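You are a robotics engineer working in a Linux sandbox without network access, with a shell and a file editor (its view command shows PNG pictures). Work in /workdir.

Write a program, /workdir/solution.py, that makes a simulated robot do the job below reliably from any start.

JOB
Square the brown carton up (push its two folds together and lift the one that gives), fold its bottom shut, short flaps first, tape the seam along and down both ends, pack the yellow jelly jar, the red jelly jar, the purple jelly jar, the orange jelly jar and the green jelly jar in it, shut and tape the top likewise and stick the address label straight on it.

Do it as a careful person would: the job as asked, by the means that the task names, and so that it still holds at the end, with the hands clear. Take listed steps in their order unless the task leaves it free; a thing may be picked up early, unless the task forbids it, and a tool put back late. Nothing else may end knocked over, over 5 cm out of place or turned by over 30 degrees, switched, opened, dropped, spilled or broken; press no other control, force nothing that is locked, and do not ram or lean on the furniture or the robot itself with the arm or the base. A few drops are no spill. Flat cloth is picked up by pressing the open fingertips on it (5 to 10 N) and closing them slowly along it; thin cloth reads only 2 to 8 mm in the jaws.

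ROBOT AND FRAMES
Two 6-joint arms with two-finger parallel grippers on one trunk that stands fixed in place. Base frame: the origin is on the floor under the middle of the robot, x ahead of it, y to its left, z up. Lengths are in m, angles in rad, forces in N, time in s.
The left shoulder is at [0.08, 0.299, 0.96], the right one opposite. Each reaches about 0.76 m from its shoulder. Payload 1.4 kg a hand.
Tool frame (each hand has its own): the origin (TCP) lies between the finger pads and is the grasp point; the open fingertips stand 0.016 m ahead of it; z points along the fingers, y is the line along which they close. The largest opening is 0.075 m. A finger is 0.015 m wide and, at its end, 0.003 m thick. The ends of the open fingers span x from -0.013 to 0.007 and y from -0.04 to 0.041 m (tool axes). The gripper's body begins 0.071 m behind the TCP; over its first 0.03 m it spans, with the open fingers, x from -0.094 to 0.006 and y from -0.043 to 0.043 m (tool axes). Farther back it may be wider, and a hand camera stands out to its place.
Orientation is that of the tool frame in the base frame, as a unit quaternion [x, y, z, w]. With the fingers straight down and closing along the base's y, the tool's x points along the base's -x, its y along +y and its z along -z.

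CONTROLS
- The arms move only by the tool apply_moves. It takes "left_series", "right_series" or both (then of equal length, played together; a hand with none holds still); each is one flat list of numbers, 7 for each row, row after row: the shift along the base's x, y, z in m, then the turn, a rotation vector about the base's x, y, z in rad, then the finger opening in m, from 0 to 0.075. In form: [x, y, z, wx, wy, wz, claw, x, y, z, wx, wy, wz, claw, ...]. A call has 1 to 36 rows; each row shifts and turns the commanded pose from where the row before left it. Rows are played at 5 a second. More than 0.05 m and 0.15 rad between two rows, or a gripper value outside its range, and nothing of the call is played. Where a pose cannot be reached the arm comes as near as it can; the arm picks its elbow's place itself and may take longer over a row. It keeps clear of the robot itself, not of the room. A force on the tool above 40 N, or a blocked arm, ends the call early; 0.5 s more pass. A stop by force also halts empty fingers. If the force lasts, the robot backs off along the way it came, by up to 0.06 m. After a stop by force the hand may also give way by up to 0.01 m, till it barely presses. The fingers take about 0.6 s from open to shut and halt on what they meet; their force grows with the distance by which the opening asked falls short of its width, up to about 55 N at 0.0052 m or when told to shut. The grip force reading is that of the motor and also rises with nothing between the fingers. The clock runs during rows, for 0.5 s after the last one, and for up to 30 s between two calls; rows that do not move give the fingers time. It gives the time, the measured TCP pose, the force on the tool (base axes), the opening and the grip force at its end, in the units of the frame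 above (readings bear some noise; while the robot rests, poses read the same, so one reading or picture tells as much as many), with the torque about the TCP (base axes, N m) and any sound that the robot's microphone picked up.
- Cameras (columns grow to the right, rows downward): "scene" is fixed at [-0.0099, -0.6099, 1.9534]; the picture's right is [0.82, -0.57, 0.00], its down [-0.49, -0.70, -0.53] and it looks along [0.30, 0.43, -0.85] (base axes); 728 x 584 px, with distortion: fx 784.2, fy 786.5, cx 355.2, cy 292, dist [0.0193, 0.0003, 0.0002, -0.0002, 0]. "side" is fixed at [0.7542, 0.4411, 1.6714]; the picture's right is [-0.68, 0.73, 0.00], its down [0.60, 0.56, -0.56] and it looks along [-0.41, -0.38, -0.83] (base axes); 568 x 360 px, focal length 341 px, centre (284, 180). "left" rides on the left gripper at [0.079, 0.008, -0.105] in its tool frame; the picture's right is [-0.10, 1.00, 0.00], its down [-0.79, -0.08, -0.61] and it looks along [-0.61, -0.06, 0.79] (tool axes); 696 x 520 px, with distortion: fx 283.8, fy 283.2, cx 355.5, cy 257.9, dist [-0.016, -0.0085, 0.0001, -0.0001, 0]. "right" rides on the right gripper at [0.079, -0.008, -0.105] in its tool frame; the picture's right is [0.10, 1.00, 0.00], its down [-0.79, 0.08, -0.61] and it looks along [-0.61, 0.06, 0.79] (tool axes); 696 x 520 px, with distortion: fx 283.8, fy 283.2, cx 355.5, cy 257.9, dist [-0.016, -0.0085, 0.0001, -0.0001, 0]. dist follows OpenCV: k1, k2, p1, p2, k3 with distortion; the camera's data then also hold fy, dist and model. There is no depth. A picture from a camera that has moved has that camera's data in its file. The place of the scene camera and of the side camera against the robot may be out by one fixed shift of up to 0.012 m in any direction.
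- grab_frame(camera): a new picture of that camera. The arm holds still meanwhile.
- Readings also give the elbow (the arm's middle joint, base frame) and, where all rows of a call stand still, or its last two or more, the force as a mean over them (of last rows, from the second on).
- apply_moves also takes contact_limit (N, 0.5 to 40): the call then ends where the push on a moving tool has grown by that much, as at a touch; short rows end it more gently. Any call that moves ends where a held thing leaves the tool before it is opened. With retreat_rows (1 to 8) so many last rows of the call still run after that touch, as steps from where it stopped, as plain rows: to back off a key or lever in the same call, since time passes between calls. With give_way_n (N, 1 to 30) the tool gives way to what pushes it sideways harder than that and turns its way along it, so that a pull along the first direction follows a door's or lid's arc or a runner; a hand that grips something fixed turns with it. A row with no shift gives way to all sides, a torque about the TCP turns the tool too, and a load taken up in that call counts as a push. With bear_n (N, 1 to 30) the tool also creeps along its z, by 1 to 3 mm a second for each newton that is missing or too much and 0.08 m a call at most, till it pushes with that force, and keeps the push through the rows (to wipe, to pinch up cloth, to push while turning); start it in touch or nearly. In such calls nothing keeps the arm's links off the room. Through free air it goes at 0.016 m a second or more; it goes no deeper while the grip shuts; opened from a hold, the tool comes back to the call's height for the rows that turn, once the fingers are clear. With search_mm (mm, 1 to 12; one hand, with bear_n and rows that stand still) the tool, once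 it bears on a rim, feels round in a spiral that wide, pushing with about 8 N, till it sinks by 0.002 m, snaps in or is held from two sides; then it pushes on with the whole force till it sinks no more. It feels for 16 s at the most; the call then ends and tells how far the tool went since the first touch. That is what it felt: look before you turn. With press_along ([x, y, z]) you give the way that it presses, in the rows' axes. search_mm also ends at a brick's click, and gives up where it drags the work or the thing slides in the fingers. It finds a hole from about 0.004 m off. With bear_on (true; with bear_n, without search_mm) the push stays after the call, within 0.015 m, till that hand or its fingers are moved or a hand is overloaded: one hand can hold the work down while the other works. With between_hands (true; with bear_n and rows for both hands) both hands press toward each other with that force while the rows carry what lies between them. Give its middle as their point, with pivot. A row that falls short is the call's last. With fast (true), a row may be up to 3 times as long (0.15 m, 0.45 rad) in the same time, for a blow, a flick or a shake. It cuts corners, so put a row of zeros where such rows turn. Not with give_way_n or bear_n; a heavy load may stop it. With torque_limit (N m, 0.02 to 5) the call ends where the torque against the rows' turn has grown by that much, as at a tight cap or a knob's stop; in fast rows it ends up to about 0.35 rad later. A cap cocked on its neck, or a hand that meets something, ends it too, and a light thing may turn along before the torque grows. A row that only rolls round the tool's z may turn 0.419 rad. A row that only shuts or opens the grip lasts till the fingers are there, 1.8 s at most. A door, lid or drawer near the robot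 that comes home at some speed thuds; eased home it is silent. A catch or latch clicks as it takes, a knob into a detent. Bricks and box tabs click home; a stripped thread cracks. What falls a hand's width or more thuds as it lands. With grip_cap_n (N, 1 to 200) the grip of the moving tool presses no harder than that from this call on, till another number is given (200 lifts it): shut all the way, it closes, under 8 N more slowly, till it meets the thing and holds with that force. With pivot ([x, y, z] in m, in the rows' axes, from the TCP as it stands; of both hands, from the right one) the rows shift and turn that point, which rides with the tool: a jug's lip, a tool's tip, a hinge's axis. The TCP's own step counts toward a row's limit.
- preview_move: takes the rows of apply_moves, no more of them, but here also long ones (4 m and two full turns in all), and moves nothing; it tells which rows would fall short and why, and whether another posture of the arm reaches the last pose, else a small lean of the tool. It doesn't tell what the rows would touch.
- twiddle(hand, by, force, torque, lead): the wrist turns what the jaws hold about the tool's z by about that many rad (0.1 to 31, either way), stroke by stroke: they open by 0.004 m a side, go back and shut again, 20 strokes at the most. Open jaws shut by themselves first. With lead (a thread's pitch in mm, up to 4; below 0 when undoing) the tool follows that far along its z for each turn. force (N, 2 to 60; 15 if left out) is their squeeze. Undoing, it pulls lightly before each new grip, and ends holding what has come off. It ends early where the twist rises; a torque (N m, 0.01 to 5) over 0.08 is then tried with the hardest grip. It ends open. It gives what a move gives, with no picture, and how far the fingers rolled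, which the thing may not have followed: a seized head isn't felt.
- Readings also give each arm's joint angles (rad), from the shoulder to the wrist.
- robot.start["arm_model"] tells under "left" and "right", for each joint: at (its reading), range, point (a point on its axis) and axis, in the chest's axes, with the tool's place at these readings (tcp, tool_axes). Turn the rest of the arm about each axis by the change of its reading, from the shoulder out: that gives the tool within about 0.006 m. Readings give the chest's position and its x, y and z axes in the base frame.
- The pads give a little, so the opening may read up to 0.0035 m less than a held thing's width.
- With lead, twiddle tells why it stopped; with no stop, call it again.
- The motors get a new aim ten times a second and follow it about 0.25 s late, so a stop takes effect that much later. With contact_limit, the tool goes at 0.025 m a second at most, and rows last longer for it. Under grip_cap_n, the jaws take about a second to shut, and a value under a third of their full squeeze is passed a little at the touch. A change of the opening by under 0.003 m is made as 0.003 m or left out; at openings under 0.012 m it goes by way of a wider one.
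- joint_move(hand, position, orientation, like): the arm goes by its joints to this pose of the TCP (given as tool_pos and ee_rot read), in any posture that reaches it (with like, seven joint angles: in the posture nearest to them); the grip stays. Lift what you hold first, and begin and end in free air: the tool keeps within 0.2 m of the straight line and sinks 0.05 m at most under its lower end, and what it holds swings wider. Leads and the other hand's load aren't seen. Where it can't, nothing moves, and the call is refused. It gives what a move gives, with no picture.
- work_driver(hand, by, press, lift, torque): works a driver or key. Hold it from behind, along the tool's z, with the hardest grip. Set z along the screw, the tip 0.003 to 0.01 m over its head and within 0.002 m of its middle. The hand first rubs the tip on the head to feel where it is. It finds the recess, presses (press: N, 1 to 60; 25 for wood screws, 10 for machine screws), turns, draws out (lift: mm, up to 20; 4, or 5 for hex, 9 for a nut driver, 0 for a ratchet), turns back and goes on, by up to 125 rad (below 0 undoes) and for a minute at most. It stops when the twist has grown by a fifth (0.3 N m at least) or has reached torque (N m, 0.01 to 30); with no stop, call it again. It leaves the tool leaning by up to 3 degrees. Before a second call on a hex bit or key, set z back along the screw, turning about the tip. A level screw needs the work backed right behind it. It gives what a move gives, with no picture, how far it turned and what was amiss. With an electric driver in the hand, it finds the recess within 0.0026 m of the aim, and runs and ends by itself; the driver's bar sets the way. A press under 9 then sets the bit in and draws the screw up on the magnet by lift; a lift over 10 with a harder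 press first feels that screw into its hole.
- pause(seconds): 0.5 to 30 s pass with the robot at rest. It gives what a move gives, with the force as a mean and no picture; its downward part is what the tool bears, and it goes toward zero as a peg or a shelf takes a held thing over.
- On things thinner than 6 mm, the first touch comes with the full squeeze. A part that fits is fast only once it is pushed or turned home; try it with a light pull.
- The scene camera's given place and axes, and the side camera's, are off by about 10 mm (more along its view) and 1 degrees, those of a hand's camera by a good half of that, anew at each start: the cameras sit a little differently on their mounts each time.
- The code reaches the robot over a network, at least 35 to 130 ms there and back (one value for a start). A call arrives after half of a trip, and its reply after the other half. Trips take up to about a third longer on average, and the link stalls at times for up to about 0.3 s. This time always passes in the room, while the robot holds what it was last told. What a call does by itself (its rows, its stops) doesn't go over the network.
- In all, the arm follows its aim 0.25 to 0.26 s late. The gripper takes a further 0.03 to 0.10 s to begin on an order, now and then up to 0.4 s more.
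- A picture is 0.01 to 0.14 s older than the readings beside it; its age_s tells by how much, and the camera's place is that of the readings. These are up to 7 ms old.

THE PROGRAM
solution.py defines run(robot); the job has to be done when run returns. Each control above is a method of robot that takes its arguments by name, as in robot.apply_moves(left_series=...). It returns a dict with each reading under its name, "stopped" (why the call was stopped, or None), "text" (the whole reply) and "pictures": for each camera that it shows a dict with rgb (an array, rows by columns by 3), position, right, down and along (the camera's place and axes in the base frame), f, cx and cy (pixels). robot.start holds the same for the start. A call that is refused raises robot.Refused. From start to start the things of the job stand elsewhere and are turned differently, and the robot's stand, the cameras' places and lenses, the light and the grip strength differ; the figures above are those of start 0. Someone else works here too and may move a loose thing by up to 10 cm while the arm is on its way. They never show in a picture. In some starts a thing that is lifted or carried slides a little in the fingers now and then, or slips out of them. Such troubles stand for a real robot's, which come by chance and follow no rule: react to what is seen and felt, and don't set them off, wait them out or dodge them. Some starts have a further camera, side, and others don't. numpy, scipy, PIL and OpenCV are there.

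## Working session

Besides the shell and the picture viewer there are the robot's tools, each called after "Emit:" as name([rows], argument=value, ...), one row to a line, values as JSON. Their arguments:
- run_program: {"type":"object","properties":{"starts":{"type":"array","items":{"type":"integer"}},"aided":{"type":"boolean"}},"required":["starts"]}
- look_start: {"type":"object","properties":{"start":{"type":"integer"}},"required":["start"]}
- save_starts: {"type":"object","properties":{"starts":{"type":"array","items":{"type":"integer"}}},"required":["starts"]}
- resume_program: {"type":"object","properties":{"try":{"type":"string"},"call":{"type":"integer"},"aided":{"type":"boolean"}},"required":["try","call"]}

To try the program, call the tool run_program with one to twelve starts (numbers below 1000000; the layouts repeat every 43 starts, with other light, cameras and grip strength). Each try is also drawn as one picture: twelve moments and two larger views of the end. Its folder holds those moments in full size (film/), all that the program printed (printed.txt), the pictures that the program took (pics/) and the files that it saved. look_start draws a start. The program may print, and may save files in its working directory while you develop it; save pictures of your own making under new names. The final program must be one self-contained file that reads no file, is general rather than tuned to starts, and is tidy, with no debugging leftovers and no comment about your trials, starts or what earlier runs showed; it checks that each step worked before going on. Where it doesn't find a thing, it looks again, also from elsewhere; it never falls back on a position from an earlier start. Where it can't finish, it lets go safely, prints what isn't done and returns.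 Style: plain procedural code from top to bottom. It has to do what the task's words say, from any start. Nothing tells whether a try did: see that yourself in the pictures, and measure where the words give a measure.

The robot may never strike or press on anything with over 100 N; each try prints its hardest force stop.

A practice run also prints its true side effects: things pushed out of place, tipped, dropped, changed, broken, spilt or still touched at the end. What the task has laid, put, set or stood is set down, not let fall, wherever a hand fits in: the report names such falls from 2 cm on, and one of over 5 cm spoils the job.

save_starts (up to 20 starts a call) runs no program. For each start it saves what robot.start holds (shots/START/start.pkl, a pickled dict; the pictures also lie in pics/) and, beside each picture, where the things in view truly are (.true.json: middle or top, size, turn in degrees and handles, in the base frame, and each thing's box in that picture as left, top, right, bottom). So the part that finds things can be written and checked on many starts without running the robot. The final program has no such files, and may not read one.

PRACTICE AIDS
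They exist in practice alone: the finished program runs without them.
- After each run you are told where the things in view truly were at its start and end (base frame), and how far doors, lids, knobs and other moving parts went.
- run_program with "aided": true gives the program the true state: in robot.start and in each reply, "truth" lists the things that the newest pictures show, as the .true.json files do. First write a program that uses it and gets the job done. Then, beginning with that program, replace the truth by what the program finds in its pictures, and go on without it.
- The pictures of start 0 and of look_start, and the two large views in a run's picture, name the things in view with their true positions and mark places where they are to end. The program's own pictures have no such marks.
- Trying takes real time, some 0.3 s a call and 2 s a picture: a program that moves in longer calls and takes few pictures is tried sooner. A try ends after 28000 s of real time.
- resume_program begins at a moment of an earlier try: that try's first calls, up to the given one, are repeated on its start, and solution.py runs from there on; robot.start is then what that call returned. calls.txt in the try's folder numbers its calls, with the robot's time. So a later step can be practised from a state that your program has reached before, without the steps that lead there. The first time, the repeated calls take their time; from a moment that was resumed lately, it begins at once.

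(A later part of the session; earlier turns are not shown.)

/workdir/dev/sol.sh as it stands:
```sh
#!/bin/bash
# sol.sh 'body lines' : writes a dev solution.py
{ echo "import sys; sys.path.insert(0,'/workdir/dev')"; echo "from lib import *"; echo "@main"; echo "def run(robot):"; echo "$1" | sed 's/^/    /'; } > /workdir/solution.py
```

```bash
cd /workdir; cat src/n_jars.py src/o_label.py; ls runs | tail -14
```

```text
# ---------------------------------------------------------------- the jars

# For each hand, the places in the carton that it can fill: u, w, and the hand's heading and tilt there.
SLOTS = {LEFT: [(-0.075, -0.014, 0, -12), (0.075, -0.014, 180, -12), (0.0, -0.016, 0, -6)],
         RIGHT: [(0.039, 0.042, -100, -12), (-0.039, 0.042, -90, -12), (0.0, -0.042, 75, -12)]}
PACKING_TILT, FLOOR, TIGHT = -12, 2 * CARD, -0.5


def jar_grip(p, heading, tilt, claw=0.07):
    """From above the fingers hold the lid; from the side they reach farther round the jar."""
    R, height, short = pointing(heading, tilt), np.interp(tilt, (20, 60), (0.057, 0.047)), np.interp(tilt, (15, 45), (0.008, 0))
    return p + height * EZ - short * R[:, 2] + 0.003 * R[:, 0], R, claw, NO_PUSH


def jar_heading(hand, name, p, tilt, packing=False):
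    """The hand's heading for a jar that stands at p, and how well it fits, now or when the carton stands ready for packing."""
    outward = np.degrees(np.arctan2(*(p - ARM_BASE[hand])[1::-1]))
    boxes = thing_boxes(name) + (upright(WORKING_PLACES[0]).boxes if packing and S.box.stance == LYING else S.box.boxes)
    return choose([outward + a * s for a in (0, 20, 40, 60, 75, 90, 100, 108) for s in (1, -1)],
                  lambda heading: spare(hand, [jar_grip(p, heading, tilt)], boxes, back=0.05), 0.7)


def holds_jar(hand):
    return holds(hand, 0.04, 0.053)


def check_jar(hand):
    if not holds_jar(hand):
        raise Trouble(f"the {hand} hand has no hold of the jar")


def take_jar(hand, name, tilt):
    def grip_on(jar):
        heading, fit = jar_heading(hand, name, jar.p, tilt)
        if fit < TIGHT:
            raise Trouble(f"the {name} jar cannot be gripped")
        return jar_grip(jar.p, heading, tilt)

    goal = approach(hand, name, grip_on, 0.07)
    move(hand, backed(goal, 0.03), speed=0.1)
    settle(hand, within=0.003)
    move(hand, goal, speed=0.06)
    settle(hand)
    close(hand)
    check_jar(hand)
    (place, R), p, axes = where(hand), S.things[name].p, goal[1] @ pointing(0, tilt).T
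    hold(hand, name, p + axes[:, 1] * (axes[:, 1] @ (place - p)), axes)
    move(hand, *[bring(hand, held_pose(hand)[0] + z * EZ, axes) for z in (0.02, 0.06, 0.1)], speed=0.12)
    check_jar(hand)


def carry_jar(hand, p, R):
    travel(hand, bring(hand, p, R))
    check_jar(hand)


def stand_jar(hand, spot):
    """Sets the jar down on the table."""
    tilt = np.degrees(np.arctan2(S.grip[hand].R[2, 0], -S.grip[hand].R[2, 2]))
    R = rot_z(rad(jar_heading(hand, S.grip[hand].name, spot, tilt)[0]))
    carry_jar(hand, spot + 0.1 * EZ, R)
    set_down(hand, spot, R, 0.07)
    move(hand, backed(S.aim[hand], 0.07), speed=0.1)


def hands_for(name):
    return sorted(HANDS, key=lambda hand: -SIDE[hand] * S.things[name].p[1])


def in_the_way(p):
    """Whether a jar there hinders opening the carton or turning it over."""
    if S.box.under > 45:
        return False
    swept = [box for skew in (2, OVERBEND) for box in lying(ground(S.box), skew).boxes]
    return (p[0] < 0.58 and -0.23 < p[1] < 0.3) or (p[0] < 0.61 and abs(p[1]) < 0.2) or room_round(p, swept) < 0.03


def room_round(p, boxes):
    return gaps(balls((*p + 0.03 * EZ, JAR_RADIUS)), boxes)[0]


def fetching(hand, name, packing=False):
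    """The hand's tilt for taking the jar from where it stands, and how well it fits."""
    return choose(range(0, 60, 4), lambda tilt: jar_heading(hand, name, S.things[name].p, tilt, packing)[1], 0.7)


def parking(hand, name):
    """The hand's tilt for moving the jar, a spot for it, and how well both fit."""
    def room(spot):
        return min(room_round(spot, thing_boxes(name) + S.box.boxes), room_round(spot, S.things[GUN].boxes) - 0.03)

    p, (tilt, fit) = S.things[name].p, fetching(hand, name)
    spots = [vec(x, y * SIDE[hand], S.table) for x in (0.37, 0.395, 0.42, 0.445, 0.47) for y in np.arange(S.reach[hand], 0.2, -0.02)]
    spots = sorted((s for s in spots if room(s) > 0.015 and not in_the_way(s)), key=lambda s: 0.1 * np.linalg.norm(s - p) - min(room(s), 0.05))
    spot, fit_there = choose(spots * int(fit > TIGHT), lambda s: min(jar_heading(hand, name, s, tilt)[1], jar_heading(hand, name, s, PACKING_TILT, True)[1]), 0.7)
    return tilt, spot, min(fit, fit_there)


def park_jar(name):
    """Stands the jar where it is out of the way and can be gripped for packing."""
    hand, fit = choose(hands_for(name), lambda h: parking(h, name)[2], 0.5)
    if fit < TIGHT:
        raise Trouble(f"the {name} jar cannot be moved")
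    tilt, spot, _ = parking(hand, name)
    note("park", name, hand, tilt, spot, fit)
    take_jar(hand, name, tilt)
    stand_jar(hand, spot)
    rest(hand)


def packing_hand(name):
    """The hand that can grip the jar for packing and has a slot left, or None."""
    for hand in hands_for(name):
        if len(S.packed[hand]) < 3 and jar_heading(hand, name, S.things[name].p, PACKING_TILT)[1] > 0.5:
            return hand
    return None


def clear_the_way():
    """Moves the jars that are in the carton's way, or would be out of reach behind it."""
    for name in sorted(JARS, key=lambda n: S.things[n].p[0]):
        if in_the_way(S.things[name].p) or all(fetching(hand, name, True)[1] < 0.5 for hand in hands_for(name)):
            park_jar(name)


def pack_jar(name):
    """Lowers the jar into its slot: nearer the middle at first, and leaning till the gripper's back has passed the flaps' edges."""
    def over_slot(height, inward, lean=0):
        place = vec(u, w, height - WALL - CARD) - inward * unit((u, 2 * w, 0))
        return S.box.middle + S.box.axes @ place, S.box.axes @ rot_z(rad(heading)) @ rot_y(-rad(lean))

    if name not in S.things:
        seek(name)
    if not packing_hand(name):
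        park_jar(name)
    hand = packing_hand(name)
    u, w, heading, tilt = SLOTS[hand][len(S.packed[hand])]
    take_jar(hand, name, tilt)
    carry_jar(hand, *over_slot(0.2, 0.02))
    see_carton(0.005, 2)
    way = [reachable(hand, bring(hand, *over_slot(*step))) for step in ((0.2, 0.02), (0.15, 0.02), (0.11, 0.01, 6), (0.075, 0.004, 6), (0.05, 0.002))]
    for stretch in (way[:2], way[2:4], way[4:]):
        move(hand, *stretch, speed=0.08)
        settle(hand, within=0.003, most=3)
        note("in", miss(hand)[:3] * 1000, herr(name, *held_pose(hand)), terr(S.box))
        if not holds_jar(hand) or np.linalg.norm(miss(hand)[:3]) > 0.012:
            raise Trouble(f"the {name} jar does not go in")
    set_down(hand, *over_slot(FLOOR, 0), 0.056)
    S.packed[hand].append(name)
    del S.things[name]
    move(hand, *[(p, R, 0.056, NO_PUSH) for p, R, _, _ in way[::-1][:-1]], speed=0.12)
    rest(hand)


# ---------------------------------------------------------------- the label

LABEL_YAW, LABEL_LANE, FAR_END, FREE_LENGTH, ASIDE = -166, -0.027, -0.057, 0.1, 0.4


def turn_for_label():
    """Pushes the near wall by its left end, so that the carton turns till the left hand can lay the label along it."""
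    see_carton(0.005, 2)
    for _ in range(3):
        pivot = S.box.middle + 0.085 * S.box.axes[:, 0]
        if S.box.yaw > LABEL_YAW + 9:
            middle = pivot + rot_z(rad(LABEL_YAW - S.box.yaw)) @ (S.box.middle - pivot)
            push_carton(LEFT, vec(-0.085, -HALF_WIDTH - CARD, -0.03), EY, ACROSS_FLAT, 0.0, middle, LABEL_YAW)


def whiteness(views, p, R):
    """How much of the label's shape looks white there."""
    return colour_layer(views, p + patch(-0.045, 0.045, -0.03, 0.03)[None] @ R.T, "white").mean()


def label_grip(label):
    """Open jaws over and under the end that stands out from the feeder."""
    def at_tilt(tilt):
        return on(frame(label.p, label.R), (0.014 - LABEL_HALF[0], 0, 0), pointing(0, tilt, -90), 0.03)

    return at_tilt(choose((62, 56, 68, 50), lambda tilt: spare(LEFT, [at_tilt(tilt)], back=0.08))[0])


def take_label():
    rest(RIGHT, aside=ASIDE)
    goal = approach(LEFT, LABEL, label_grip, 0.08)
    label = S.things[LABEL]
    move(LEFT, (goal[0] - 0.03 * label.R[:, 0], *goal[1:]), speed=0.06)
    settle(LEFT)
    move(LEFT, goal, speed=0.04)
    settle(LEFT)
    close(LEFT)
    move(LEFT, *[pose(LEFT, goal[0] + label.R @ by) for by in ((-0.01, 0, 0.015), (-0.03, 0, 0.055), (-0.05, 0, 0.115))], speed=0.035)
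    hold(LEFT, LABEL, *where(LEFT))
    S.things["feeder"] = label
    travel(LEFT, laying(34, 0.05))
    if whiteness([look(camera) for camera in CAMERAS], label.p, label.R) > 0.35:
        unhold(LEFT)
        S.things[LABEL] = S.things.pop("feeder")
        raise Trouble("the label stayed on the feeder")


def laying(slope, up=0.0):
    """The left hand, which holds the label at this slope with its far end on the carton."""
    a = rad(slope)
    return at(FAR_END + FREE_LENGTH * np.cos(a), LABEL_LANE, 0.004 + up + FREE_LENGTH * np.sin(a), pointing(180, 68, -90))


def press_label():
    """The right fingertips come down on the label's far end and wipe on to its middle."""
    R, _ = choose([pointing(h, t, r) for t in (35, 25, 45) for h in (230, 215, 245) for r in (0, 90, -90)],
                  lambda R: spare(RIGHT, [at(FAR_END + s, LABEL_LANE, z, R) for s, z in ((0.02, 0.04), (0.05, 0.006))], (), other_arm(RIGHT)))
    note("wiper", _, [(t.get("centre"), t.get("yaw"), t.get("tilt")) for t in truth(LABEL)])
    travel(RIGHT, at(FAR_END + 0.015, LABEL_LANE, 0.046, R))
    settle(RIGHT)
    move(RIGHT, wiping(0.015, 0), wiping(0.015, 6), wiping(0.05, 6), wiping(0.05, 11), speed=0.04)


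def wiping(along, press):
    return at(FAR_END + along, LABEL_LANE, 0.006, S.box.axes.T @ S.aim[RIGHT][1], 0.0, (0, 0, -press))


def lay_label():
    """The left hand lays the label down from its far end; the right one holds it there while the left draws off."""
    rest(RIGHT, aside=ASIDE)
    see_carton(0.004, 1)
    travel(LEFT, laying(34, 0.03), speed=0.1)
    settle(LEFT)
    move(LEFT, *[laying(slope) for slope in (34, 25, 15, 6)], speed=0.04)
    settle(LEFT)
    press_label()
    unhold(LEFT)
    S.label_on = True
    move(LEFT, *[pose(LEFT, claw=0.012)] * 3)
    back, place = S.box.axes[:, 0], S.aim[LEFT][0]
    move(LEFT, pose(LEFT, place + 0.035 * back), pose(LEFT, place + 0.04 * back + 0.04 * EZ), speed=0.03)
    shift(LEFT, vec(0, 0.1, 0.04))
    rest(LEFT)


def wipe_label():
    if not busy(RIGHT):
        press_label()
    move(RIGHT, wiping(0.05, 5), wiping(0.108, 5), speed=0.04)
    lift_off(RIGHT)
    rest(RIGHT)
    view = look_from(LEFT, -0.02, -0.02, 0.08, pointing(120, 25))
    see_carton(0.005, 2)
    note("label", truth(LABEL), [t.get("yaw") for t in truth("brown carton")])
    if whiteness([view], S.box.middle + S.box.axes @ (0, LABEL_LANE, CARD), S.box.axes) < 0.4:
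        raise Trouble("the label is not on the carton")
128_start53
128_start59
129_start53
129_start56
129_start61
129_start65
129_start68
129_start69
129_start70
129_start71
129_start73
129_start74
129_start75
129_start76
```

```bash
cd /workdir; ls runs/129_start56 runs/129_start56/film; cat runs/129_start56/printed.txt | tail -30
```

```text
runs/129_start56:
calls.txt
film
film.png
hist.pkl
log.txt
my
printed.txt
replies.pkl
solution.py

runs/129_start56/film:
00_0s.png
01_114s.png
02_302s.png
03_519s.png
04_648s.png
05_794s.png
06_940s.png
07_1041s.png
08_1098s.png
09_1269s.png
10_1335s.png
11_1400s.png
pack jar: a move was stopped (stopped in row 5 (right hand): the held thing left the tool; the commanded pose is now the measured one)
```

View /workdir/runs/129_start56/film.png

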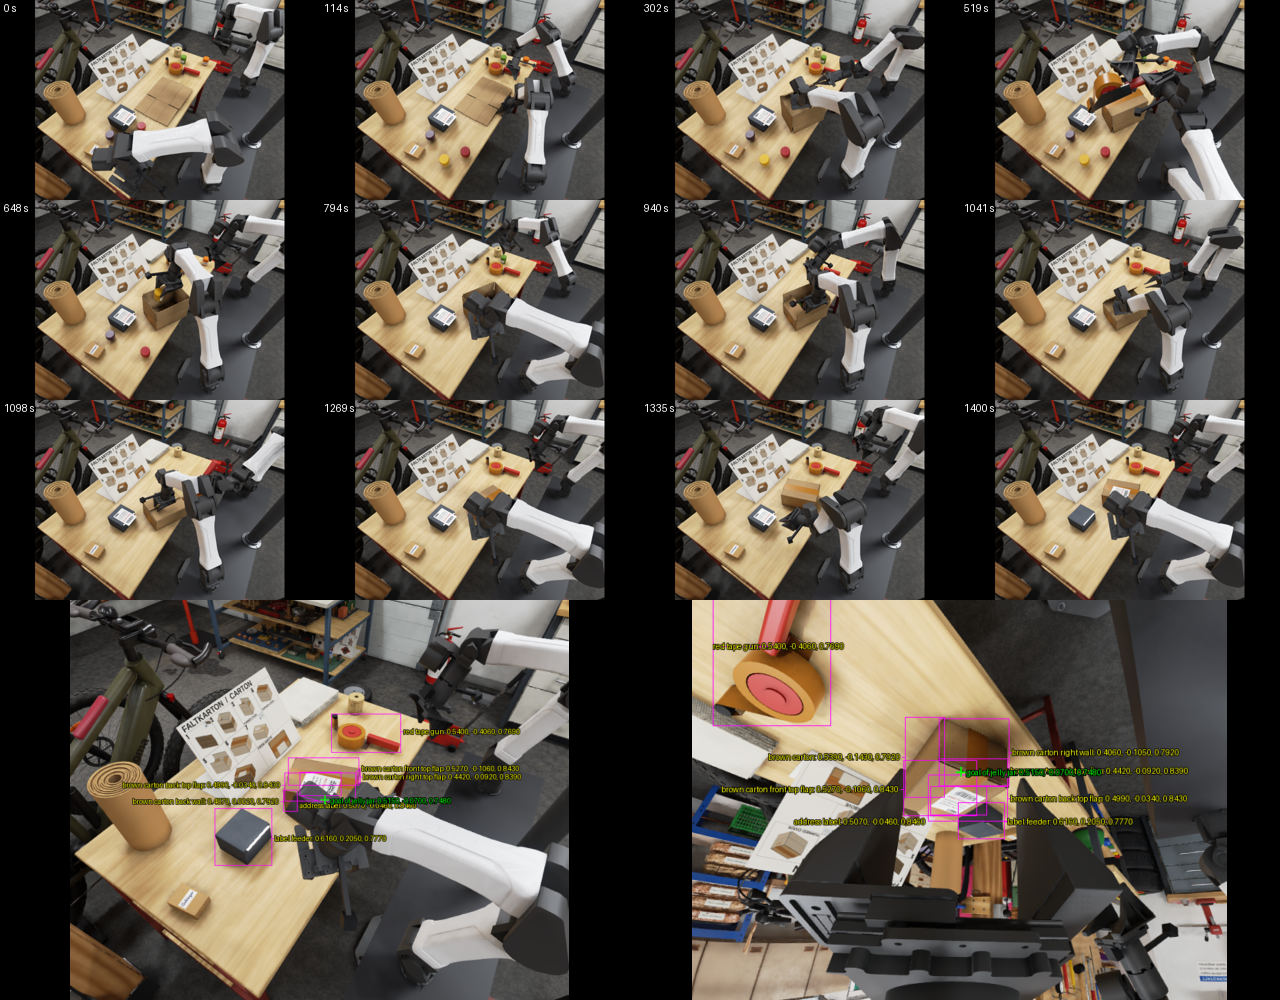

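```bash
cd /workdir; rm -rf src_127; cp -r src src_130; dev/sol.sh "job(robot)"; cat solution.py; du -sh runs
```

```text
import sys; sys.path.insert(0,'/workdir/dev')
from lib import *
@main
def run(robot):
    job(robot)
586M	runs
```

Emit:
run_program(starts=[53,74,75,56,61,79,80,82,83,84,85,76], aided=true)

```text
start 53: the program ran to its end; ended at 1267 s after 845 calls; force stops 0; side effects: none; picture: runs/130_start53/film.png
truly, at the start (base frame, m): brown carton middle [0.465, 0.047, 0.742], turned -96.0 degrees; jelly jar middle [0.398, 0.305, 0.772], turned -22.0 degrees; brown carton inside top [0.421, 0.052, 0.818], turned -96.0 degrees; jelly jar middle [0.511, 0.502, 0.772], turned 117.0 degrees; jelly jar middle [0.392, 0.499, 0.772], turned -81.0 degrees; jelly jar middle [0.561, -0.433, 0.772], turned -18.0 degrees; jelly jar middle [0.432, -0.482, 0.772], turned -1.0 degrees; address label middle [0.584, 0.342, 0.815], turned -86.0 degrees; brown carton right bottom flap middle [0.362, -0.129, 0.744], turned to -0.0 degrees (shut 90.0, open 0.0); red tape gun middle [0.563, -0.27, 0.769], turned -4.0 degrees; brown carton right wall middle [0.447, -0.137, 0.744], turned to 2.0 degrees (shut 90.0, open 0.0); brown carton back bottom flap middle [0.362, -0.093, 0.751], turned to 0.0 degrees (shut 90.0, open 0.0); brown carton back wall middle [0.45, -0.102, 0.751], turned to 178.0 degrees (shut 90.0, open 0.0); parcel twine middle [0.66, -0.44, 0.778], turned -90.0 degrees; brown carton back top flap middle [0.539, -0.111, 0.751], turned to 0.0 degrees (shut 90.0, open 0.0); label feeder middle [0.61, 0.343, 0.777], turned -86.0 degrees
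truly, at the end (base frame, m): brown carton middle [0.517, -0.124, 0.792], turned -165.0 degrees; jelly jar middle [0.562, -0.015, 0.78], turned 173.0 degrees; brown carton inside top [0.497, -0.05, 0.748], turned -165.0 degrees; jelly jar middle [0.422, -0.056, 0.78], turned 33.0 degrees; jelly jar middle [0.465, -0.1, 0.78], turned 2.0 degrees; jelly jar middle [0.536, -0.083, 0.779], turned 131.0 degrees; address label middle [0.49, -0.024, 0.845], turned -75.0 degrees; brown carton right top flap middle [0.424, -0.068, 0.839], turned to 89.9 degrees (shut 90.0, open 0.0); brown carton right wall middle [0.387, -0.079, 0.792], turned to 88.4 degrees (shut 90.0, open 0.0); brown carton front top flap middle [0.507, -0.087, 0.843], turned to 89.8 degrees (shut 90.0, open 0.0); brown carton back wall middle [0.473, 0.024, 0.792], turned to 91.6 degrees (shut 90.0, open 0.0); brown carton back top flap middle [0.483, -0.013, 0.843], turned to 90.2 degrees (shut 90.0, open 0.0); red tape gun middle [0.561, -0.27, 0.769], turned -5.0 degrees; label feeder middle [0.61, 0.343, 0.777], turned -86.0 degrees; brown carton front bottom flap middle [0.507, -0.087, 0.742], turned to 90.0 degrees (shut 90.0, open 0.0); brown carton left top flap middle [0.566, -0.032, 0.839], turned to 89.9 degrees (shut 90.0, open 0.0)
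truly, parts that move: brown carton right bottom flap turns from 90 (shut) to 0 (open) degrees: -0 at the start, -1.5 to 104.4 on the way, 89.7 at the end; brown carton right wall turns from 90 (shut) to 0 (open) degrees: 2 at the start, 2 to 90.7 on the way, 88.4 at the end; brown carton back bottom flap turns from 90 (shut) to 0 (open) degrees: 0 at the start, -13.9 to 90.3 on the way, 90 at the end; brown carton back wall turns from 90 (shut) to 0 (open) degrees: 178 at the start, 70.6 to 178 on the way, 91.6 at the end; brown carton back top flap turns from 90 (shut) to 0 (open) degrees: 0 at the start, -5.2 to 90.3 on the way, 90.2 at the end; brown carton left bottom flap turns from 90 (shut) to 0 (open) degrees: 0 at the start, 0 to 96.3 on the way, 89.7 at the end; brown carton right top flap turns from 90 (shut) to 0 (open) degrees: -0 at the start, -0 to 109.7 on the way, 89.9 at the end; brown carton left wall turns from 90 (shut) to 0 (open) degrees: 2 at the start, 2 to 109.4 on the way, 88.4 at the end

start 74: the program ran to its end; ended at 1354 s after 846 calls; force stops 0; side effects: none; picture: runs/130_start74/film.png
truly, at the start (base frame, m): brown carton middle [0.475, 0.134, 0.742], turned -62.0 degrees; jelly jar middle [0.388, 0.313, 0.772], turned -133.0 degrees; brown carton inside top [0.436, 0.113, 0.818], turned -62.0 degrees; jelly jar middle [0.505, 0.564, 0.772], turned -158.0 degrees; jelly jar middle [0.455, 0.438, 0.772], turned 78.0 degrees; jelly jar middle [0.414, -0.473, 0.772], turned -64.0 degrees; jelly jar middle [0.571, -0.388, 0.772], turned 41.0 degrees; address label middle [0.609, 0.344, 0.815], turned -70.0 degrees; brown carton front bottom flap middle [0.397, 0.092, 0.742], turned to 0.0 degrees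 (shut 90.0, open 0.0); brown carton back bottom flap middle [0.468, -0.04, 0.751], turned to 0.0 degrees (shut 90.0, open 0.0); brown carton left bottom flap middle [0.384, 0.125, 0.748], turned to 0.0 degrees (shut 90.0, open 0.0); brown carton left wall middle [0.459, 0.165, 0.748], turned to 2.0 degrees (shut 90.0, open 0.0); brown carton back wall middle [0.546, 0.002, 0.751], turned to 178.0 degrees (shut 90.0, open 0.0); red tape gun middle [0.52, -0.228, 0.769], turned 3.0 degrees; brown carton left top flap middle [0.534, 0.206, 0.748], turned to 0.0 degrees (shut 90.0, open 0.0); brown carton front top flap middle [0.554, 0.176, 0.742], turned to 0.0 degrees (shut 90.0, open 0.0)
truly, at the end (base frame, m): brown carton middle [0.527, -0.098, 0.792], turned -158.0 degrees; jelly jar middle [0.559, 0.016, 0.78], turned 68.0 degrees; brown carton inside top [0.497, -0.028, 0.748], turned -158.0 degrees; jelly jar middle [0.422, -0.044, 0.78], turned 104.0 degrees; jelly jar middle [0.49, -0.013, 0.776], turned -98.0 degrees; jelly jar middle [0.476, -0.084, 0.78], turned 68.0 degrees; jelly jar middle [0.54, -0.058, 0.779], turned 73.0 degrees; address label middle [0.486, -0.002, 0.846], turned -69.0 degrees; brown carton right top flap middle [0.427, -0.055, 0.839], turned to 89.9 degrees (shut 90.0, open 0.0); brown carton right wall middle [0.392, -0.071, 0.792], turned to 88.7 degrees (shut 90.0, open 0.0); brown carton front top flap middle [0.512, -0.063, 0.843], turned to 90.2 degrees (shut 90.0, open 0.0); red tape gun middle [0.523, -0.228, 0.769], turned 3.0 degrees; brown carton back wall middle [0.465, 0.042, 0.792], turned to 91.3 degrees (shut 90.0, open 0.0); brown carton back top flap middle [0.48, 0.007, 0.843], turned to 90.2 degrees (shut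 90.0, open 0.0); brown carton front bottom flap middle [0.512, -0.063, 0.742], turned to 90.0 degrees (shut 90.0, open 0.0); label feeder middle [0.633, 0.353, 0.777], turned -70.0 degrees
truly, parts that move: brown carton front bottom flap turns from 90 (shut) to 0 (open) degrees: 0 at the start, -7.6 to 90.3 on the way, 90 at the end; brown carton back bottom flap turns from 90 (shut) to 0 (open) degrees: 0 at the start, -8.6 to 90.3 on the way, 90 at the end; brown carton left bottom flap turns from 90 (shut) to 0 (open) degrees: 0 at the start, 0 to 97.1 on the way, 89.7 at the end; brown carton left wall turns from 90 (shut) to 0 (open) degrees: 2 at the start, 2 to 110.1 on the way, 88.7 at the end; brown carton back wall turns from 90 (shut) to 0 (open) degrees: 178 at the start, 69.9 to 178 on the way, 91.3 at the end; brown carton left top flap turns from 90 (shut) to 0 (open) degrees: 0 at the start, -0.7 to 105.6 on the way, 89.9 at the end; brown carton front top flap turns from 90 (shut) to 0 (open) degrees: 0 at the start, -10.6 to 90.3 on the way, 90.2 at the end; brown carton right bottom flap turns from 90 (shut) to 0 (open) degrees: -0 at the start, -1.6 to 106.5 on the way, 89.7 at the end

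start 75: the program ran to its end; ended at 1286 s after 839 calls; force stops 0; side effects: none; picture: runs/130_start75/film.png
truly, at the start (base frame, m): brown carton middle [0.432, 0.056, 0.742], turned -68.0 degrees; jelly jar middle [0.43, 0.285, 0.772], turned -72.0 degrees; brown carton inside top [0.39, 0.039, 0.818], turned -68.0 degrees; jelly jar middle [0.404, 0.444, 0.772], turned 50.0 degrees; jelly jar middle [0.412, 0.53, 0.772], turned -27.0 degrees; jelly jar middle [0.482, -0.46, 0.772], turned 65.0 degrees; jelly jar middle [0.401, -0.42, 0.772], turned -105.0 degrees; address label middle [0.584, 0.335, 0.815], turned -98.0 degrees; brown carton right bottom flap middle [0.422, -0.147, 0.744], turned to -0.0 degrees (shut 90.0, open 0.0); brown carton back bottom flap middle [0.405, -0.116, 0.751], turned to 0.0 degrees (shut 90.0, open 0.0); red tape gun middle [0.591, -0.276, 0.769], turned 11.0 degrees; parcel twine middle [0.66, -0.44, 0.778], turned -90.0 degrees; brown carton right wall middle [0.501, -0.116, 0.744], turned to 2.0 degrees (shut 90.0, open 0.0); brown carton back wall middle [0.488, -0.083, 0.751], turned to 178.0 degrees (shut 90.0, open 0.0)
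truly, at the end (base frame, m): brown carton middle [0.511, -0.12, 0.792], turned -160.0 degrees; jelly jar middle [0.547, -0.011, 0.78], turned 111.0 degrees; brown carton inside top [0.485, -0.048, 0.748], turned -160.0 degrees; jelly jar middle [0.408, -0.061, 0.78], turned 66.0 degrees; jelly jar middle [0.479, -0.034, 0.776], turned 139.0 degrees; jelly jar middle [0.459, -0.101, 0.78], turned 125.0 degrees; address label middle [0.471, -0.025, 0.845], turned -70.0 degrees; brown carton right top flap middle [0.414, -0.073, 0.839], turned to 89.9 degrees (shut 90.0, open 0.0); brown carton right wall middle [0.378, -0.087, 0.792], turned to 88.5 degrees (shut 90.0, open 0.0); brown carton front top flap middle [0.498, -0.085, 0.843], turned to 90.1 degrees (shut 90.0, open 0.0); brown carton back wall middle [0.455, 0.023, 0.792], turned to 91.5 degrees (shut 90.0, open 0.0); brown carton back top flap middle [0.468, -0.013, 0.843], turned to 90.2 degrees (shut 90.0, open 0.0); label feeder middle [0.61, 0.331, 0.777], turned -98.0 degrees; red tape gun middle [0.589, -0.277, 0.769], turned 11.0 degrees; brown carton left top flap middle [0.553, -0.024, 0.839], turned to 89.9 degrees (shut 90.0, open 0.0)
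truly, parts that move: brown carton right bottom flap turns from 90 (shut) to 0 (open) degrees: -0 at the start, -1.6 to 104.4 on the way, 89.7 at the end; brown carton back bottom flap turns from 90 (shut) to 0 (open) degrees: 0 at the start, -8.2 to 90.3 on the way, 90 at the end; brown carton right wall turns from 90 (shut) to 0 (open) degrees: 2 at the start, 2 to 112.2 on the way, 88.5 at the end; brown carton back wall turns from 90 (shut) to 0 (open) degrees: 178 at the start, 67.8 to 178 on the way, 91.5 at the end; brown carton left wall turns from 90 (shut) to 0 (open) degrees: 2 at the start, 2 to 112.2 on the way, 88.5 at the end; brown carton left top flap turns from 90 (shut) to 0 (open) degrees: 0 at the start, -0.3 to 105.1 on the way, 89.9 at the end; brown carton left bottom flap turns from 90 (shut) to 0 (open) degrees: 0 at the start, 0 to 100.3 on the way, 89.7 at the end; brown carton front top flap turns from 90 (shut) to 0 (open) degrees: 0 at the start, -11.3 to 90.3 on the way, 90.1 at the end

start 56: the program ran to its end; ended at 1794 s after 1298 calls; force stops 0; side effects: none; picture: runs/130_start56/film.png
truly, at the start (base frame, m): brown carton middle [0.495, -0.015, 0.742], turned -90.0 degrees; jelly jar middle [0.442, 0.396, 0.772], turned 54.0 degrees; brown carton inside top [0.45, -0.015, 0.818], turned -90.0 degrees; jelly jar middle [0.482, 0.197, 0.772], turned 25.0 degrees; jelly jar middle [0.594, 0.333, 0.772], turned 154.0 degrees; jelly jar middle [0.408, -0.604, 0.772], turned -163.0 degrees; jelly jar middle [0.573, -0.525, 0.772], turned 169.0 degrees; address label middle [0.59, 0.205, 0.815], turned -90.0 degrees; red tape gun middle [0.539, -0.403, 0.769], turned 5.0 degrees; brown carton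 right bottom flap middle [0.41, -0.2, 0.744], turned to -0.0 degrees (shut 90.0, open 0.0); gift tag box middle [0.62, 0.435, 0.755], turned -82.0 degrees; brown carton back bottom flap middle [0.406, -0.165, 0.751], turned to 0.0 degrees (shut 90.0, open 0.0)
truly, at the end (base frame, m): brown carton middle [0.494, -0.015, 0.792], turned -123.0 degrees; jelly jar middle [0.453, 0.102, 0.78], turned -139.0 degrees; brown carton inside top [0.429, 0.026, 0.748], turned -123.0 degrees; jelly jar middle [0.397, -0.038, 0.78], turned -171.0 degrees; jelly jar middle [0.418, 0.027, 0.776], turned -65.0 degrees; jelly jar middle [0.458, -0.02, 0.778], turned -39.0 degrees; jelly jar middle [0.488, 0.028, 0.779], turned -138.0 degrees; address label middle [0.59, 0.205, 0.815], turned -90.0 degrees; brown carton back top flap middle [0.36, 0.062, 0.881], turned to -1.0 degrees (shut 90.0, open 0.0); brown carton right top flap middle [0.384, -0.04, 0.855], turned to 66.3 degrees (shut 90.0, open 0.0); brown carton right wall middle [0.367, -0.071, 0.792], turned to 87.3 degrees (shut 90.0, open 0.0); brown carton back wall middle [0.36, 0.062, 0.792], turned to 92.6 degrees (shut 90.0, open 0.0); brown carton left top flap middle [0.468, 0.085, 0.836], turned to 95.4 degrees (shut 90.0, open 0.0); brown carton left wall middle [0.487, 0.118, 0.792], turned to 87.3 degrees (shut 90.0, open 0.0); brown carton front top flap middle [0.487, -0.01, 0.88], turned to 12.4 degrees (shut 90.0, open 0.0); brown carton back bottom flap middle [0.393, 0.042, 0.742], turned to 90.0 degrees (shut 90.0, open 0.0)
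truly, parts that move: brown carton right bottom flap turns from 90 (shut) to 0 (open) degrees: -0 at the start, -1.6 to 111.4 on the way, 89.7 at the end; brown carton back bottom flap turns from 90 (shut) to 0 (open) degrees: 0 at the start, -12.1 to 90.3 on the way, 90 at the end; brown carton back wall turns from 90 (shut) to 0 (open) degrees: 178 at the start, 71.7 to 178 on the way, 92.6 at the end; brown carton right wall turns from 90 (shut) to 0 (open) degrees: 2 at the start, 2 to 94.1 on the way, 87.3 at the end; brown carton right top flap turns from 90 (shut) to 0 (open) degrees: -0 at the start, -0 to 109.7 on the way, 66.3 at the end; brown carton back top flap turns from 90 (shut) to 0 (open) degrees: 0 at the start, -10.1 to 0.4 on the way, -1 at the end; brown carton left bottom flap turns from 90 (shut) to 0 (open) degrees: 0 at the start, 0 to 96.2 on the way, 89.7 at the end; brown carton front bottom flap turns from 90 (shut) to 0 (open) degrees: 0 at the start, -9 to 90.3 on the way, 90 at the end
shut and tape: the far flap is jammed
shut and tape: the far flap is jammed
shut and tape: the far flap is jammed
shut and tape: the far flap is jammed
shut and tape: the far flap is jammed
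shut and tape: the far flap is jammed
shut and tape: the far flap is jammed

start 61: the program ran to its end; ended at 1276 s after 835 calls; force stops 0; side effects: none; picture: runs/130_start61/film.png
truly, at the start (base frame, m): brown carton middle [0.476, 0.061, 0.742], turned -101.0 degrees; jelly jar middle [0.454, 0.469, 0.772], turned 47.0 degrees; brown carton inside top [0.432, 0.069, 0.818], turned -101.0 degrees; jelly jar middle [0.387, 0.294, 0.772], turned 142.0 degrees; jelly jar middle [0.348, 0.422, 0.772], turned 175.0 degrees; jelly jar middle [0.38, -0.513, 0.772], turned -171.0 degrees; jelly jar middle [0.514, -0.45, 0.772], turned 83.0 degrees; address label middle [0.585, 0.27, 0.815], turned -75.0 degrees; brown carton left bottom flap middle [0.399, 0.111, 0.748], turned to 0.0 degrees (shut 90.0, open 0.0); brown carton front bottom flap middle [0.388, 0.078, 0.742], turned to 0.0 degrees (shut 90.0, open 0.0); brown carton left wall middle [0.482, 0.095, 0.748], turned to 2.0 degrees (shut 90.0, open 0.0); red tape gun middle [0.505, -0.316, 0.769], turned 0.0 degrees; label feeder middle [0.61, 0.277, 0.777], turned -75.0 degrees; brown carton left top flap middle [0.566, 0.079, 0.748], turned to 0.0 degrees (shut 90.0, open 0.0); brown carton back bottom flap middle [0.36, -0.069, 0.751], turned to 0.0 degrees (shut 90.0, open 0.0); parcel twine middle [0.61, -0.49, 0.778], turned -90.0 degrees
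truly, at the end (base frame, m): brown carton middle [0.502, -0.098, 0.792], turned -157.0 degrees; jelly jar middle [0.532, 0.015, 0.78], turned -172.0 degrees; jelly jar middle [0.399, -0.04, 0.78], turned -175.0 degrees; jelly jar middle [0.465, -0.011, 0.776], turned -3.0 degrees; jelly jar middle [0.45, -0.08, 0.78], turned -34.0 degrees; address label middle [0.464, 0.001, 0.846], turned -69.0 degrees; brown carton right top flap middle [0.402, -0.055, 0.839], turned to 89.9 degrees (shut 90.0, open 0.0); brown carton right wall middle [0.367, -0.071, 0.792], turned to 88.3 degrees (shut 90.0, open 0.0); brown carton front top flap middle [0.487, -0.062, 0.843], turned to 90.2 degrees (shut 90.0, open 0.0); red tape gun middle [0.505, -0.317, 0.769], turned 0.0 degrees; brown carton back wall middle [0.439, 0.042, 0.792], turned to 91.7 degrees (shut 90.0, open 0.0); brown carton back top flap middle [0.453, 0.007, 0.843], turned to 90.2 degrees (shut 90.0, open 0.0); brown carton front bottom flap middle [0.487, -0.062, 0.742], turned to 90.0 degrees (shut 90.0, open 0.0); label feeder middle [0.61, 0.277, 0.777], turned -75.0 degrees; brown carton left top flap middle [0.539, 0.0, 0.839], turned to 89.9 degrees (shut 90.0, open 0.0); brown carton back bottom flap middle [0.453, 0.007, 0.742], turned to 90.0 degrees (shut 90.0, open 0.0)
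truly, parts that move: brown carton left bottom flap turns from 90 (shut) to 0 (open) degrees: 0 at the start, 0 to 101.2 on the way, 89.7 at the end; brown carton front bottom flap turns from 90 (shut) to 0 (open) degrees: 0 at the start, -10.1 to 90.3 on the way, 90 at the end; brown carton left wall turns from 90 (shut) to 0 (open) degrees: 2 at the start, 2 to 108.5 on the way, 88.3 at the end; brown carton left top flap turns from 90 (shut) to 0 (open) degrees: 0 at the start, -1.3 to 104.5 on the way, 89.9 at the end; brown carton back bottom flap turns from 90 (shut) to 0 (open) degrees: 0 at the start, -13 to 90.3 on the way, 90 at the end; brown carton right bottom flap turns from 90 (shut) to 0 (open) degrees: -0 at the start, -1.6 to 102.1 on the way, 89.7 at the end; brown carton right wall turns from 90 (shut) to 0 (open) degrees: 2 at the start, 2 to 95.2 on the way, 88.3 at the end; brown carton right top flap turns from 90 (shut) to 0 (open) degrees: -0 at the start, -0 to 109.7 on the way, 89.9 at the end

start 79: the program ran to its end; ended at 1310 s after 875 calls; force stops 0; side effects: none; picture: runs/130_start79/film.png
truly, at the start (base frame, m): brown carton middle [0.438, -0.06, 0.742], turned -80.0 degrees; jelly jar middle [0.482, 0.227, 0.772], turned 53.0 degrees; brown carton inside top [0.394, -0.068, 0.818], turned -80.0 degrees; jelly jar middle [0.403, 0.43, 0.772], turned -53.0 degrees; jelly jar middle [0.5, 0.383, 0.772], turned 14.0 degrees; jelly jar middle [0.432, -0.59, 0.772], turned -63.0 degrees; jelly jar middle [0.523, -0.599, 0.772], turned 174.0 degrees; address label middle [0.616, 0.191, 0.815], turned -95.0 degrees; brown carton right bottom flap middle [0.387, -0.257, 0.744], turned to -0.0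 degrees (shut 90.0, open 0.0); brown carton back bottom flap middle [0.377, -0.223, 0.751], turned to 0.0 degrees (shut 90.0, open 0.0); red tape gun middle [0.54, -0.405, 0.769], turned -1.0 degrees; gift tag box middle [0.62, 0.435, 0.755], turned -82.0 degrees; brown carton back wall middle [0.465, -0.207, 0.751], turned to 178.0 degrees (shut 90.0, open 0.0)
truly, at the end (base frame, m): brown carton middle [0.513, -0.109, 0.792], turned -158.0 degrees; jelly jar middle [0.544, 0.004, 0.78], turned -55.0 degrees; brown carton inside top [0.484, -0.037, 0.748], turned -158.0 degrees; jelly jar middle [0.406, -0.054, 0.78], turned -54.0 degrees; jelly jar middle [0.478, -0.024, 0.776], turned -154.0 degrees; jelly jar middle [0.464, -0.091, 0.779], turned 152.0 degrees; jelly jar middle [0.536, -0.062, 0.779], turned -132.0 degrees; address label middle [0.472, -0.013, 0.845], turned -70.0 degrees; brown carton right top flap middle [0.413, -0.064, 0.839], turned to 89.9 degrees (shut 90.0, open 0.0); brown carton right wall middle [0.378, -0.08, 0.792], turned to 88.1 degrees (shut 90.0, open 0.0); brown carton front top flap middle [0.499, -0.073, 0.843], turned to 90.0 degrees (shut 90.0, open 0.0); brown carton back wall middle [0.452, 0.032, 0.792], turned to 91.9 degrees (shut 90.0, open 0.0); brown carton back top flap middle [0.466, -0.003, 0.843], turned to 90.2 degrees (shut 90.0, open 0.0); red tape gun middle [0.537, -0.407, 0.769], turned -1.0 degrees; brown carton front bottom flap middle [0.499, -0.073, 0.742], turned to 90.0 degrees (shut 90.0, open 0.0); brown carton left top flap middle [0.551, -0.012, 0.839], turned to 89.9 degrees (shut 90.0, open 0.0)
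truly, parts that move: brown carton right bottom flap turns from 90 (shut) to 0 (open) degrees: -0 at the start, -1.6 to 101.4 on the way, 89.7 at the end; brown carton back bottom flap turns from 90 (shut) to 0 (open) degrees: 0 at the start, -11.3 to 90.3 on the way, 90 at the end; brown carton back wall turns from 90 (shut) to 0 (open) degrees: 178 at the start, 71.2 to 178 on the way, 91.9 at the end; brown carton back top flap turns from 90 (shut) to 0 (open) degrees: 0 at the start, -7.7 to 90.3 on the way, 90.2 at the end; brown carton front bottom flap turns from 90 (shut) to 0 (open) degrees: 0 at the start, -6.8 to 90.3 on the way, 90 at the end; brown carton left bottom flap turns from 90 (shut) to 0 (open) degrees: 0 at the start, 0 to 101.3 on the way, 89.7 at the end; brown carton right wall turns from 90 (shut) to 0 (open) degrees: 2 at the start, 2 to 94.9 on the way, 88.1 at the end; brown carton left wall turns from 90 (shut) to 0 (open) degrees: 2 at the start, 2 to 108.8 on the way, 88.1 at the end

start 80: the program ran to its end; ended at 1300 s after 863 calls; force stops 0; side effects: none; picture: runs/130_start80/film.png
truly, at the start (base frame, m): brown carton middle [0.457, 0.071, 0.742], turned -96.0 degrees; jelly jar middle [0.402, 0.556, 0.772], turned -47.0 degrees; brown carton inside top [0.412, 0.076, 0.818], turned -96.0 degrees; jelly jar middle [0.397, 0.337, 0.772], turned -128.0 degrees; jelly jar middle [0.598, 0.471, 0.772], turned 133.0 degrees; jelly jar middle [0.382, -0.412, 0.772], turned -91.0 degrees; jelly jar middle [0.518, -0.399, 0.772], turned 93.0 degrees; address label middle [0.556, 0.349, 0.815], turned -103.0 degrees; red tape gun middle [0.553, -0.278, 0.769], turned 4.0 degrees; brown carton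 right bottom flap middle [0.352, -0.104, 0.744], turned to -0.0 degrees (shut 90.0, open 0.0); brown carton right wall middle [0.437, -0.113, 0.744], turned to 2.0 degrees (shut 90.0, open 0.0); brown carton back bottom flap middle [0.352, -0.068, 0.751], turned to 0.0 degrees (shut 90.0, open 0.0); parcel twine middle [0.66, -0.44, 0.778], turned -90.0 degrees; brown carton back wall middle [0.44, -0.078, 0.751], turned to 178.0 degrees (shut 90.0, open 0.0); label feeder middle [0.581, 0.343, 0.777], turned -103.0 degrees
truly, at the end (base frame, m): brown carton middle [0.517, -0.114, 0.792], turned -163.0 degrees; jelly jar middle [0.566, -0.001, 0.78], turned 115.0 degrees; brown carton inside top [0.495, -0.04, 0.748], turned -163.0 degrees; jelly jar middle [0.415, -0.048, 0.78], turned -116.0 degrees; jelly jar middle [0.49, -0.021, 0.776], turned 52.0 degrees; jelly jar middle [0.47, -0.098, 0.779], turned 34.0 degrees; jelly jar middle [0.545, -0.071, 0.779], turned 153.0 degrees; address label middle [0.488, -0.009, 0.846], turned -73.0 degrees; brown carton right top flap middle [0.422, -0.061, 0.839], turned to 89.9 degrees (shut 90.0, open 0.0); brown carton right wall middle [0.386, -0.073, 0.792], turned to 88.4 degrees (shut 90.0, open 0.0); brown carton front top flap middle [0.506, -0.077, 0.843], turned to 89.9 degrees (shut 90.0, open 0.0); brown carton back top flap middle [0.48, -0.004, 0.843], turned to 90.2 degrees (shut 90.0, open 0.0); red tape gun middle [0.55, -0.28, 0.769], turned 7.0 degrees; brown carton back wall middle [0.469, 0.032, 0.792], turned to 91.6 degrees (shut 90.0, open 0.0); label feeder middle [0.581, 0.343, 0.777], turned -103.0 degrees; brown carton front bottom flap middle [0.506, -0.077, 0.742], turned to 90.0 degrees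 (shut 90.0, open 0.0)
truly, parts that move: brown carton right bottom flap turns from 90 (shut) to 0 (open) degrees: -0 at the start, -0.1 to 100.8 on the way, 89.7 at the end; brown carton right wall turns from 90 (shut) to 0 (open) degrees: 2 at the start, 2 to 95.1 on the way, 88.4 at the end; brown carton back bottom flap turns from 90 (shut) to 0 (open) degrees: 0 at the start, -12.9 to 90.3 on the way, 90 at the end; brown carton back wall turns from 90 (shut) to 0 (open) degrees: 178 at the start, 70 to 178 on the way, 91.6 at the end; brown carton left bottom flap turns from 90 (shut) to 0 (open) degrees: 0 at the start, 0 to 97.9 on the way, 89.7 at the end; brown carton front bottom flap turns from 90 (shut) to 0 (open) degrees: 0 at the start, -8.9 to 90.3 on the way, 90 at the end; brown carton right top flap turns from 90 (shut) to 0 (open) degrees: -0 at the start, -0 to 109.7 on the way, 89.9 at the end; brown carton left wall turns from 90 (shut) to 0 (open) degrees: 2 at the start, 2 to 110 on the way, 88.4 at the end

start 82: the program ran to its end; ended at 1363 s after 900 calls; force stops 0; side effects: none; picture: runs/130_start82/film.png
truly, at the start (base frame, m): brown carton middle [0.501, 0.058, 0.742], turned -71.0 degrees; jelly jar middle [0.418, 0.259, 0.772], turned 56.0 degrees; brown carton inside top [0.458, 0.044, 0.818], turned -71.0 degrees; jelly jar middle [0.477, 0.363, 0.772], turned -123.0 degrees; jelly jar middle [0.488, 0.446, 0.772], turned 64.0 degrees; jelly jar middle [0.399, -0.537, 0.772], turned 169.0 degrees; jelly jar middle [0.455, -0.45, 0.772], turned 73.0 degrees; address label middle [0.602, 0.277, 0.815], turned -108.0 degrees; red tape gun middle [0.568, -0.319, 0.769], turned -4.0 degrees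; brown carton right bottom flap middle [0.48, -0.144, 0.744], turned to -0.0 degrees (shut 90.0, open 0.0); brown carton back bottom flap middle [0.465, -0.112, 0.751], turned to 0.0 degrees (shut 90.0, open 0.0); parcel twine middle [0.66, -0.54, 0.778], turned -90.0 degrees; gift tag box middle [0.62, 0.485, 0.755], turned -82.0 degrees
truly, at the end (base frame, m): brown carton middle [0.511, -0.095, 0.792], turned -160.0 degrees; jelly jar middle [0.551, 0.018, 0.78], turned -78.0 degrees; brown carton inside top [0.485, -0.022, 0.748], turned -160.0 degrees; jelly jar middle [0.411, -0.032, 0.78], turned -70.0 degrees; jelly jar middle [0.482, -0.003, 0.776], turned -174.0 degrees; jelly jar middle [0.461, -0.075, 0.78], turned -133.0 degrees; jelly jar middle [0.535, -0.052, 0.779], turned -156.0 degrees; address label middle [0.475, 0.005, 0.846], turned -71.0 degrees; brown carton right top flap middle [0.414, -0.047, 0.839], turned to 89.9 degrees (shut 90.0, open 0.0); brown carton right wall middle [0.379, -0.06, 0.792], turned to 89.0 degrees (shut 90.0, open 0.0); brown carton front top flap middle [0.498, -0.059, 0.843], turned to 89.8 degrees (shut 90.0, open 0.0); brown carton back wall middle [0.457, 0.049, 0.792], turned to 91.0 degrees (shut 90.0, open 0.0); brown carton back top flap middle [0.47, 0.013, 0.843], turned to 90.2 degrees (shut 90.0, open 0.0); red tape gun middle [0.567, -0.322, 0.769], turned -5.0 degrees; brown carton front bottom flap middle [0.498, -0.059, 0.742], turned to 90.0 degrees (shut 90.0, open 0.0); brown carton left top flap middle [0.554, 0.002, 0.839], turned to 89.9 degrees (shut 90.0, open 0.0)
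truly, parts that move: brown carton right bottom flap turns from 90 (shut) to 0 (open) degrees: -0 at the start, -1.6 to 105.4 on the way, 89.7 at the end; brown carton back bottom flap turns from 90 (shut) to 0 (open) degrees: 0 at the start, -18.9 to 90.3 on the way, 90 at the end; brown carton right wall turns from 90 (shut) to 0 (open) degrees: 2 at the start, 2 to 112 on the way, 89 at the end; brown carton left wall turns from 90 (shut) to 0 (open) degrees: 2 at the start, 2 to 112 on the way, 89 at the end; brown carton left top flap turns from 90 (shut) to 0 (open) degrees: 0 at the start, -0.6 to 107 on the way, 89.9 at the end; brown carton back wall turns from 90 (shut) to 0 (open) degrees: 178 at the start, 68 to 178 on the way, 91 at the end; brown carton left bottom flap turns from 90 (shut) to 0 (open) degrees: 0 at the start, 0 to 100.1 on the way, 89.7 at the end; brown carton front bottom flap turns from 90 (shut) to 0 (open) degrees: 0 at the start, -9.1 to 90.3 on the way, 90 at the end

start 83: the program ran to its end; ended at 1124 s after 887 calls; force stops 0; side effects: none; picture: runs/130_start83/film.png
truly, at the start (base frame, m): brown carton middle [0.475, 0.12, 0.742], turned -67.0 degrees; jelly jar middle [0.42, 0.307, 0.772], turned -162.0 degrees; brown carton inside top [0.434, 0.103, 0.818], turned -67.0 degrees; jelly jar middle [0.399, 0.503, 0.772], turned 148.0 degrees; jelly jar middle [0.566, 0.455, 0.772], turned 82.0 degrees; jelly jar middle [0.397, -0.393, 0.772], turned -84.0 degrees; jelly jar middle [0.555, -0.406, 0.772], turned 73.0 degrees; address label middle [0.628, 0.342, 0.815], turned -89.0 degrees; brown carton back bottom flap middle [0.452, -0.052, 0.751], turned to 0.0 degrees (shut 90.0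, open 0.0); brown carton front bottom flap middle [0.393, 0.086, 0.742], turned to 0.0 degrees (shut 90.0, open 0.0); brown carton left bottom flap middle [0.383, 0.119, 0.748], turned to 0.0 degrees (shut 90.0, open 0.0); brown carton back wall middle [0.533, -0.018, 0.751], turned to 178.0 degrees (shut 90.0, open 0.0); brown carton left wall middle [0.461, 0.153, 0.748], turned to 2.0 degrees (shut 90.0, open 0.0); brown carton right wall middle [0.547, -0.05, 0.744], turned to 2.0 degrees (shut 90.0, open 0.0); red tape gun middle [0.525, -0.23, 0.769], turned 10.0 degrees; brown carton back top flap middle [0.615, 0.017, 0.751], turned to 0.0 degrees (shut 90.0, open 0.0)
truly, at the end (base frame, m): brown carton middle [0.475, 0.12, 0.742], turned -67.0 degrees; jelly jar middle [0.42, 0.307, 0.772], turned -162.0 degrees; brown carton inside top [0.434, 0.103, 0.818], turned -67.0 degrees; jelly jar middle [0.399, 0.503, 0.772], turned 148.0 degrees; jelly jar middle [0.566, 0.455, 0.772], turned 82.0 degrees; jelly jar middle [0.397, -0.393, 0.772], turned -84.0 degrees; jelly jar middle [0.555, -0.406, 0.772], turned 73.0 degrees; address label middle [0.628, 0.342, 0.815], turned -89.0 degrees; brown carton left bottom flap middle [0.383, 0.119, 0.748], turned to 0.0 degrees (shut 90.0, open 0.0); brown carton left wall middle [0.461, 0.153, 0.748], turned to 2.0 degrees (shut 90.0, open 0.0); brown carton front bottom flap middle [0.393, 0.086, 0.742], turned to 0.0 degrees (shut 90.0, open 0.0); red tape gun middle [0.525, -0.23, 0.769], turned 10.0 degrees; brown carton right bottom flap middle [0.469, -0.083, 0.744], turned to -0.0 degrees (shut 90.0, open 0.0); brown carton back bottom flap middle [0.452, -0.052, 0.751], turned to 0.0 degrees (shut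 90.0, open 0.0); brown carton left top flap middle [0.539, 0.186, 0.748], turned to 0.0 degrees (shut 90.0, open 0.0); brown carton front top flap middle [0.557, 0.155, 0.742], turned to 0.0 degrees (shut 90.0, open 0.0)
truly, parts that move: brown carton back bottom flap turns from 90 (shut) to 0 (open) degrees: 0 at the start, 0 to 0 on the way, 0 at the end; brown carton front bottom flap turns from 90 (shut) to 0 (open) degrees: 0 at the start, 0 to 0 on the way, 0 at the end; brown carton left bottom flap turns from 90 (shut) to 0 (open) degrees: 0 at the start, 0 to 0 on the way, 0 at the end; brown carton back wall turns from 90 (shut) to 0 (open) degrees: 178 at the start, 178 to 178 on the way, 178 at the end; brown carton left wall turns from 90 (shut) to 0 (open) degrees: 2 at the start, 2 to 2 on the way, 2 at the end; brown carton right wall turns from 90 (shut) to 0 (open) degrees: 2 at the start, 2 to 2 on the way, 2 at the end; brown carton back top flap turns from 90 (shut) to 0 (open) degrees: 0 at the start, 0 to 0 on the way, 0 at the end; brown carton left top flap turns from 90 (shut) to 0 (open) degrees: 0 at the start, 0 to 0 on the way, 0 at the end
survey: not found: orange jar
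survey: not found: orange jar
survey: not found: orange jar
survey: not found: orange jar
survey: not found: orange jar
survey: not found: orange jar
survey: not found: orange jar

start 84: the program ran to its end; ended at 1310 s after 867 calls; force stops 0; side effects: none; picture: runs/130_start84/film.png
truly, at the start (base frame, m): brown carton middle [0.495, 0.085, 0.742], turned -90.0 degrees; jelly jar middle [0.505, 0.286, 0.772], turned -53.0 degrees; brown carton inside top [0.45, 0.085, 0.818], turned -90.0 degrees; jelly jar middle [0.38, 0.442, 0.772], turned 129.0 degrees; jelly jar middle [0.384, 0.286, 0.772], turned 28.0 degrees; jelly jar middle [0.38, -0.467, 0.772], turned 0.0 degrees; jelly jar middle [0.496, -0.469, 0.772], turned 12.0 degrees; address label middle [0.59, 0.305, 0.815], turned -90.0 degrees; red tape gun middle [0.539, -0.303, 0.769], turned 5.0 degrees; brown carton right bottom flap middle [0.41, -0.1, 0.744], turned to -0.0 degrees (shut 90.0, open 0.0); parcel twine middle [0.66, -0.49, 0.778], turned -90.0 degrees; gift tag box middle [0.62, 0.535, 0.755], turned -82.0 degrees
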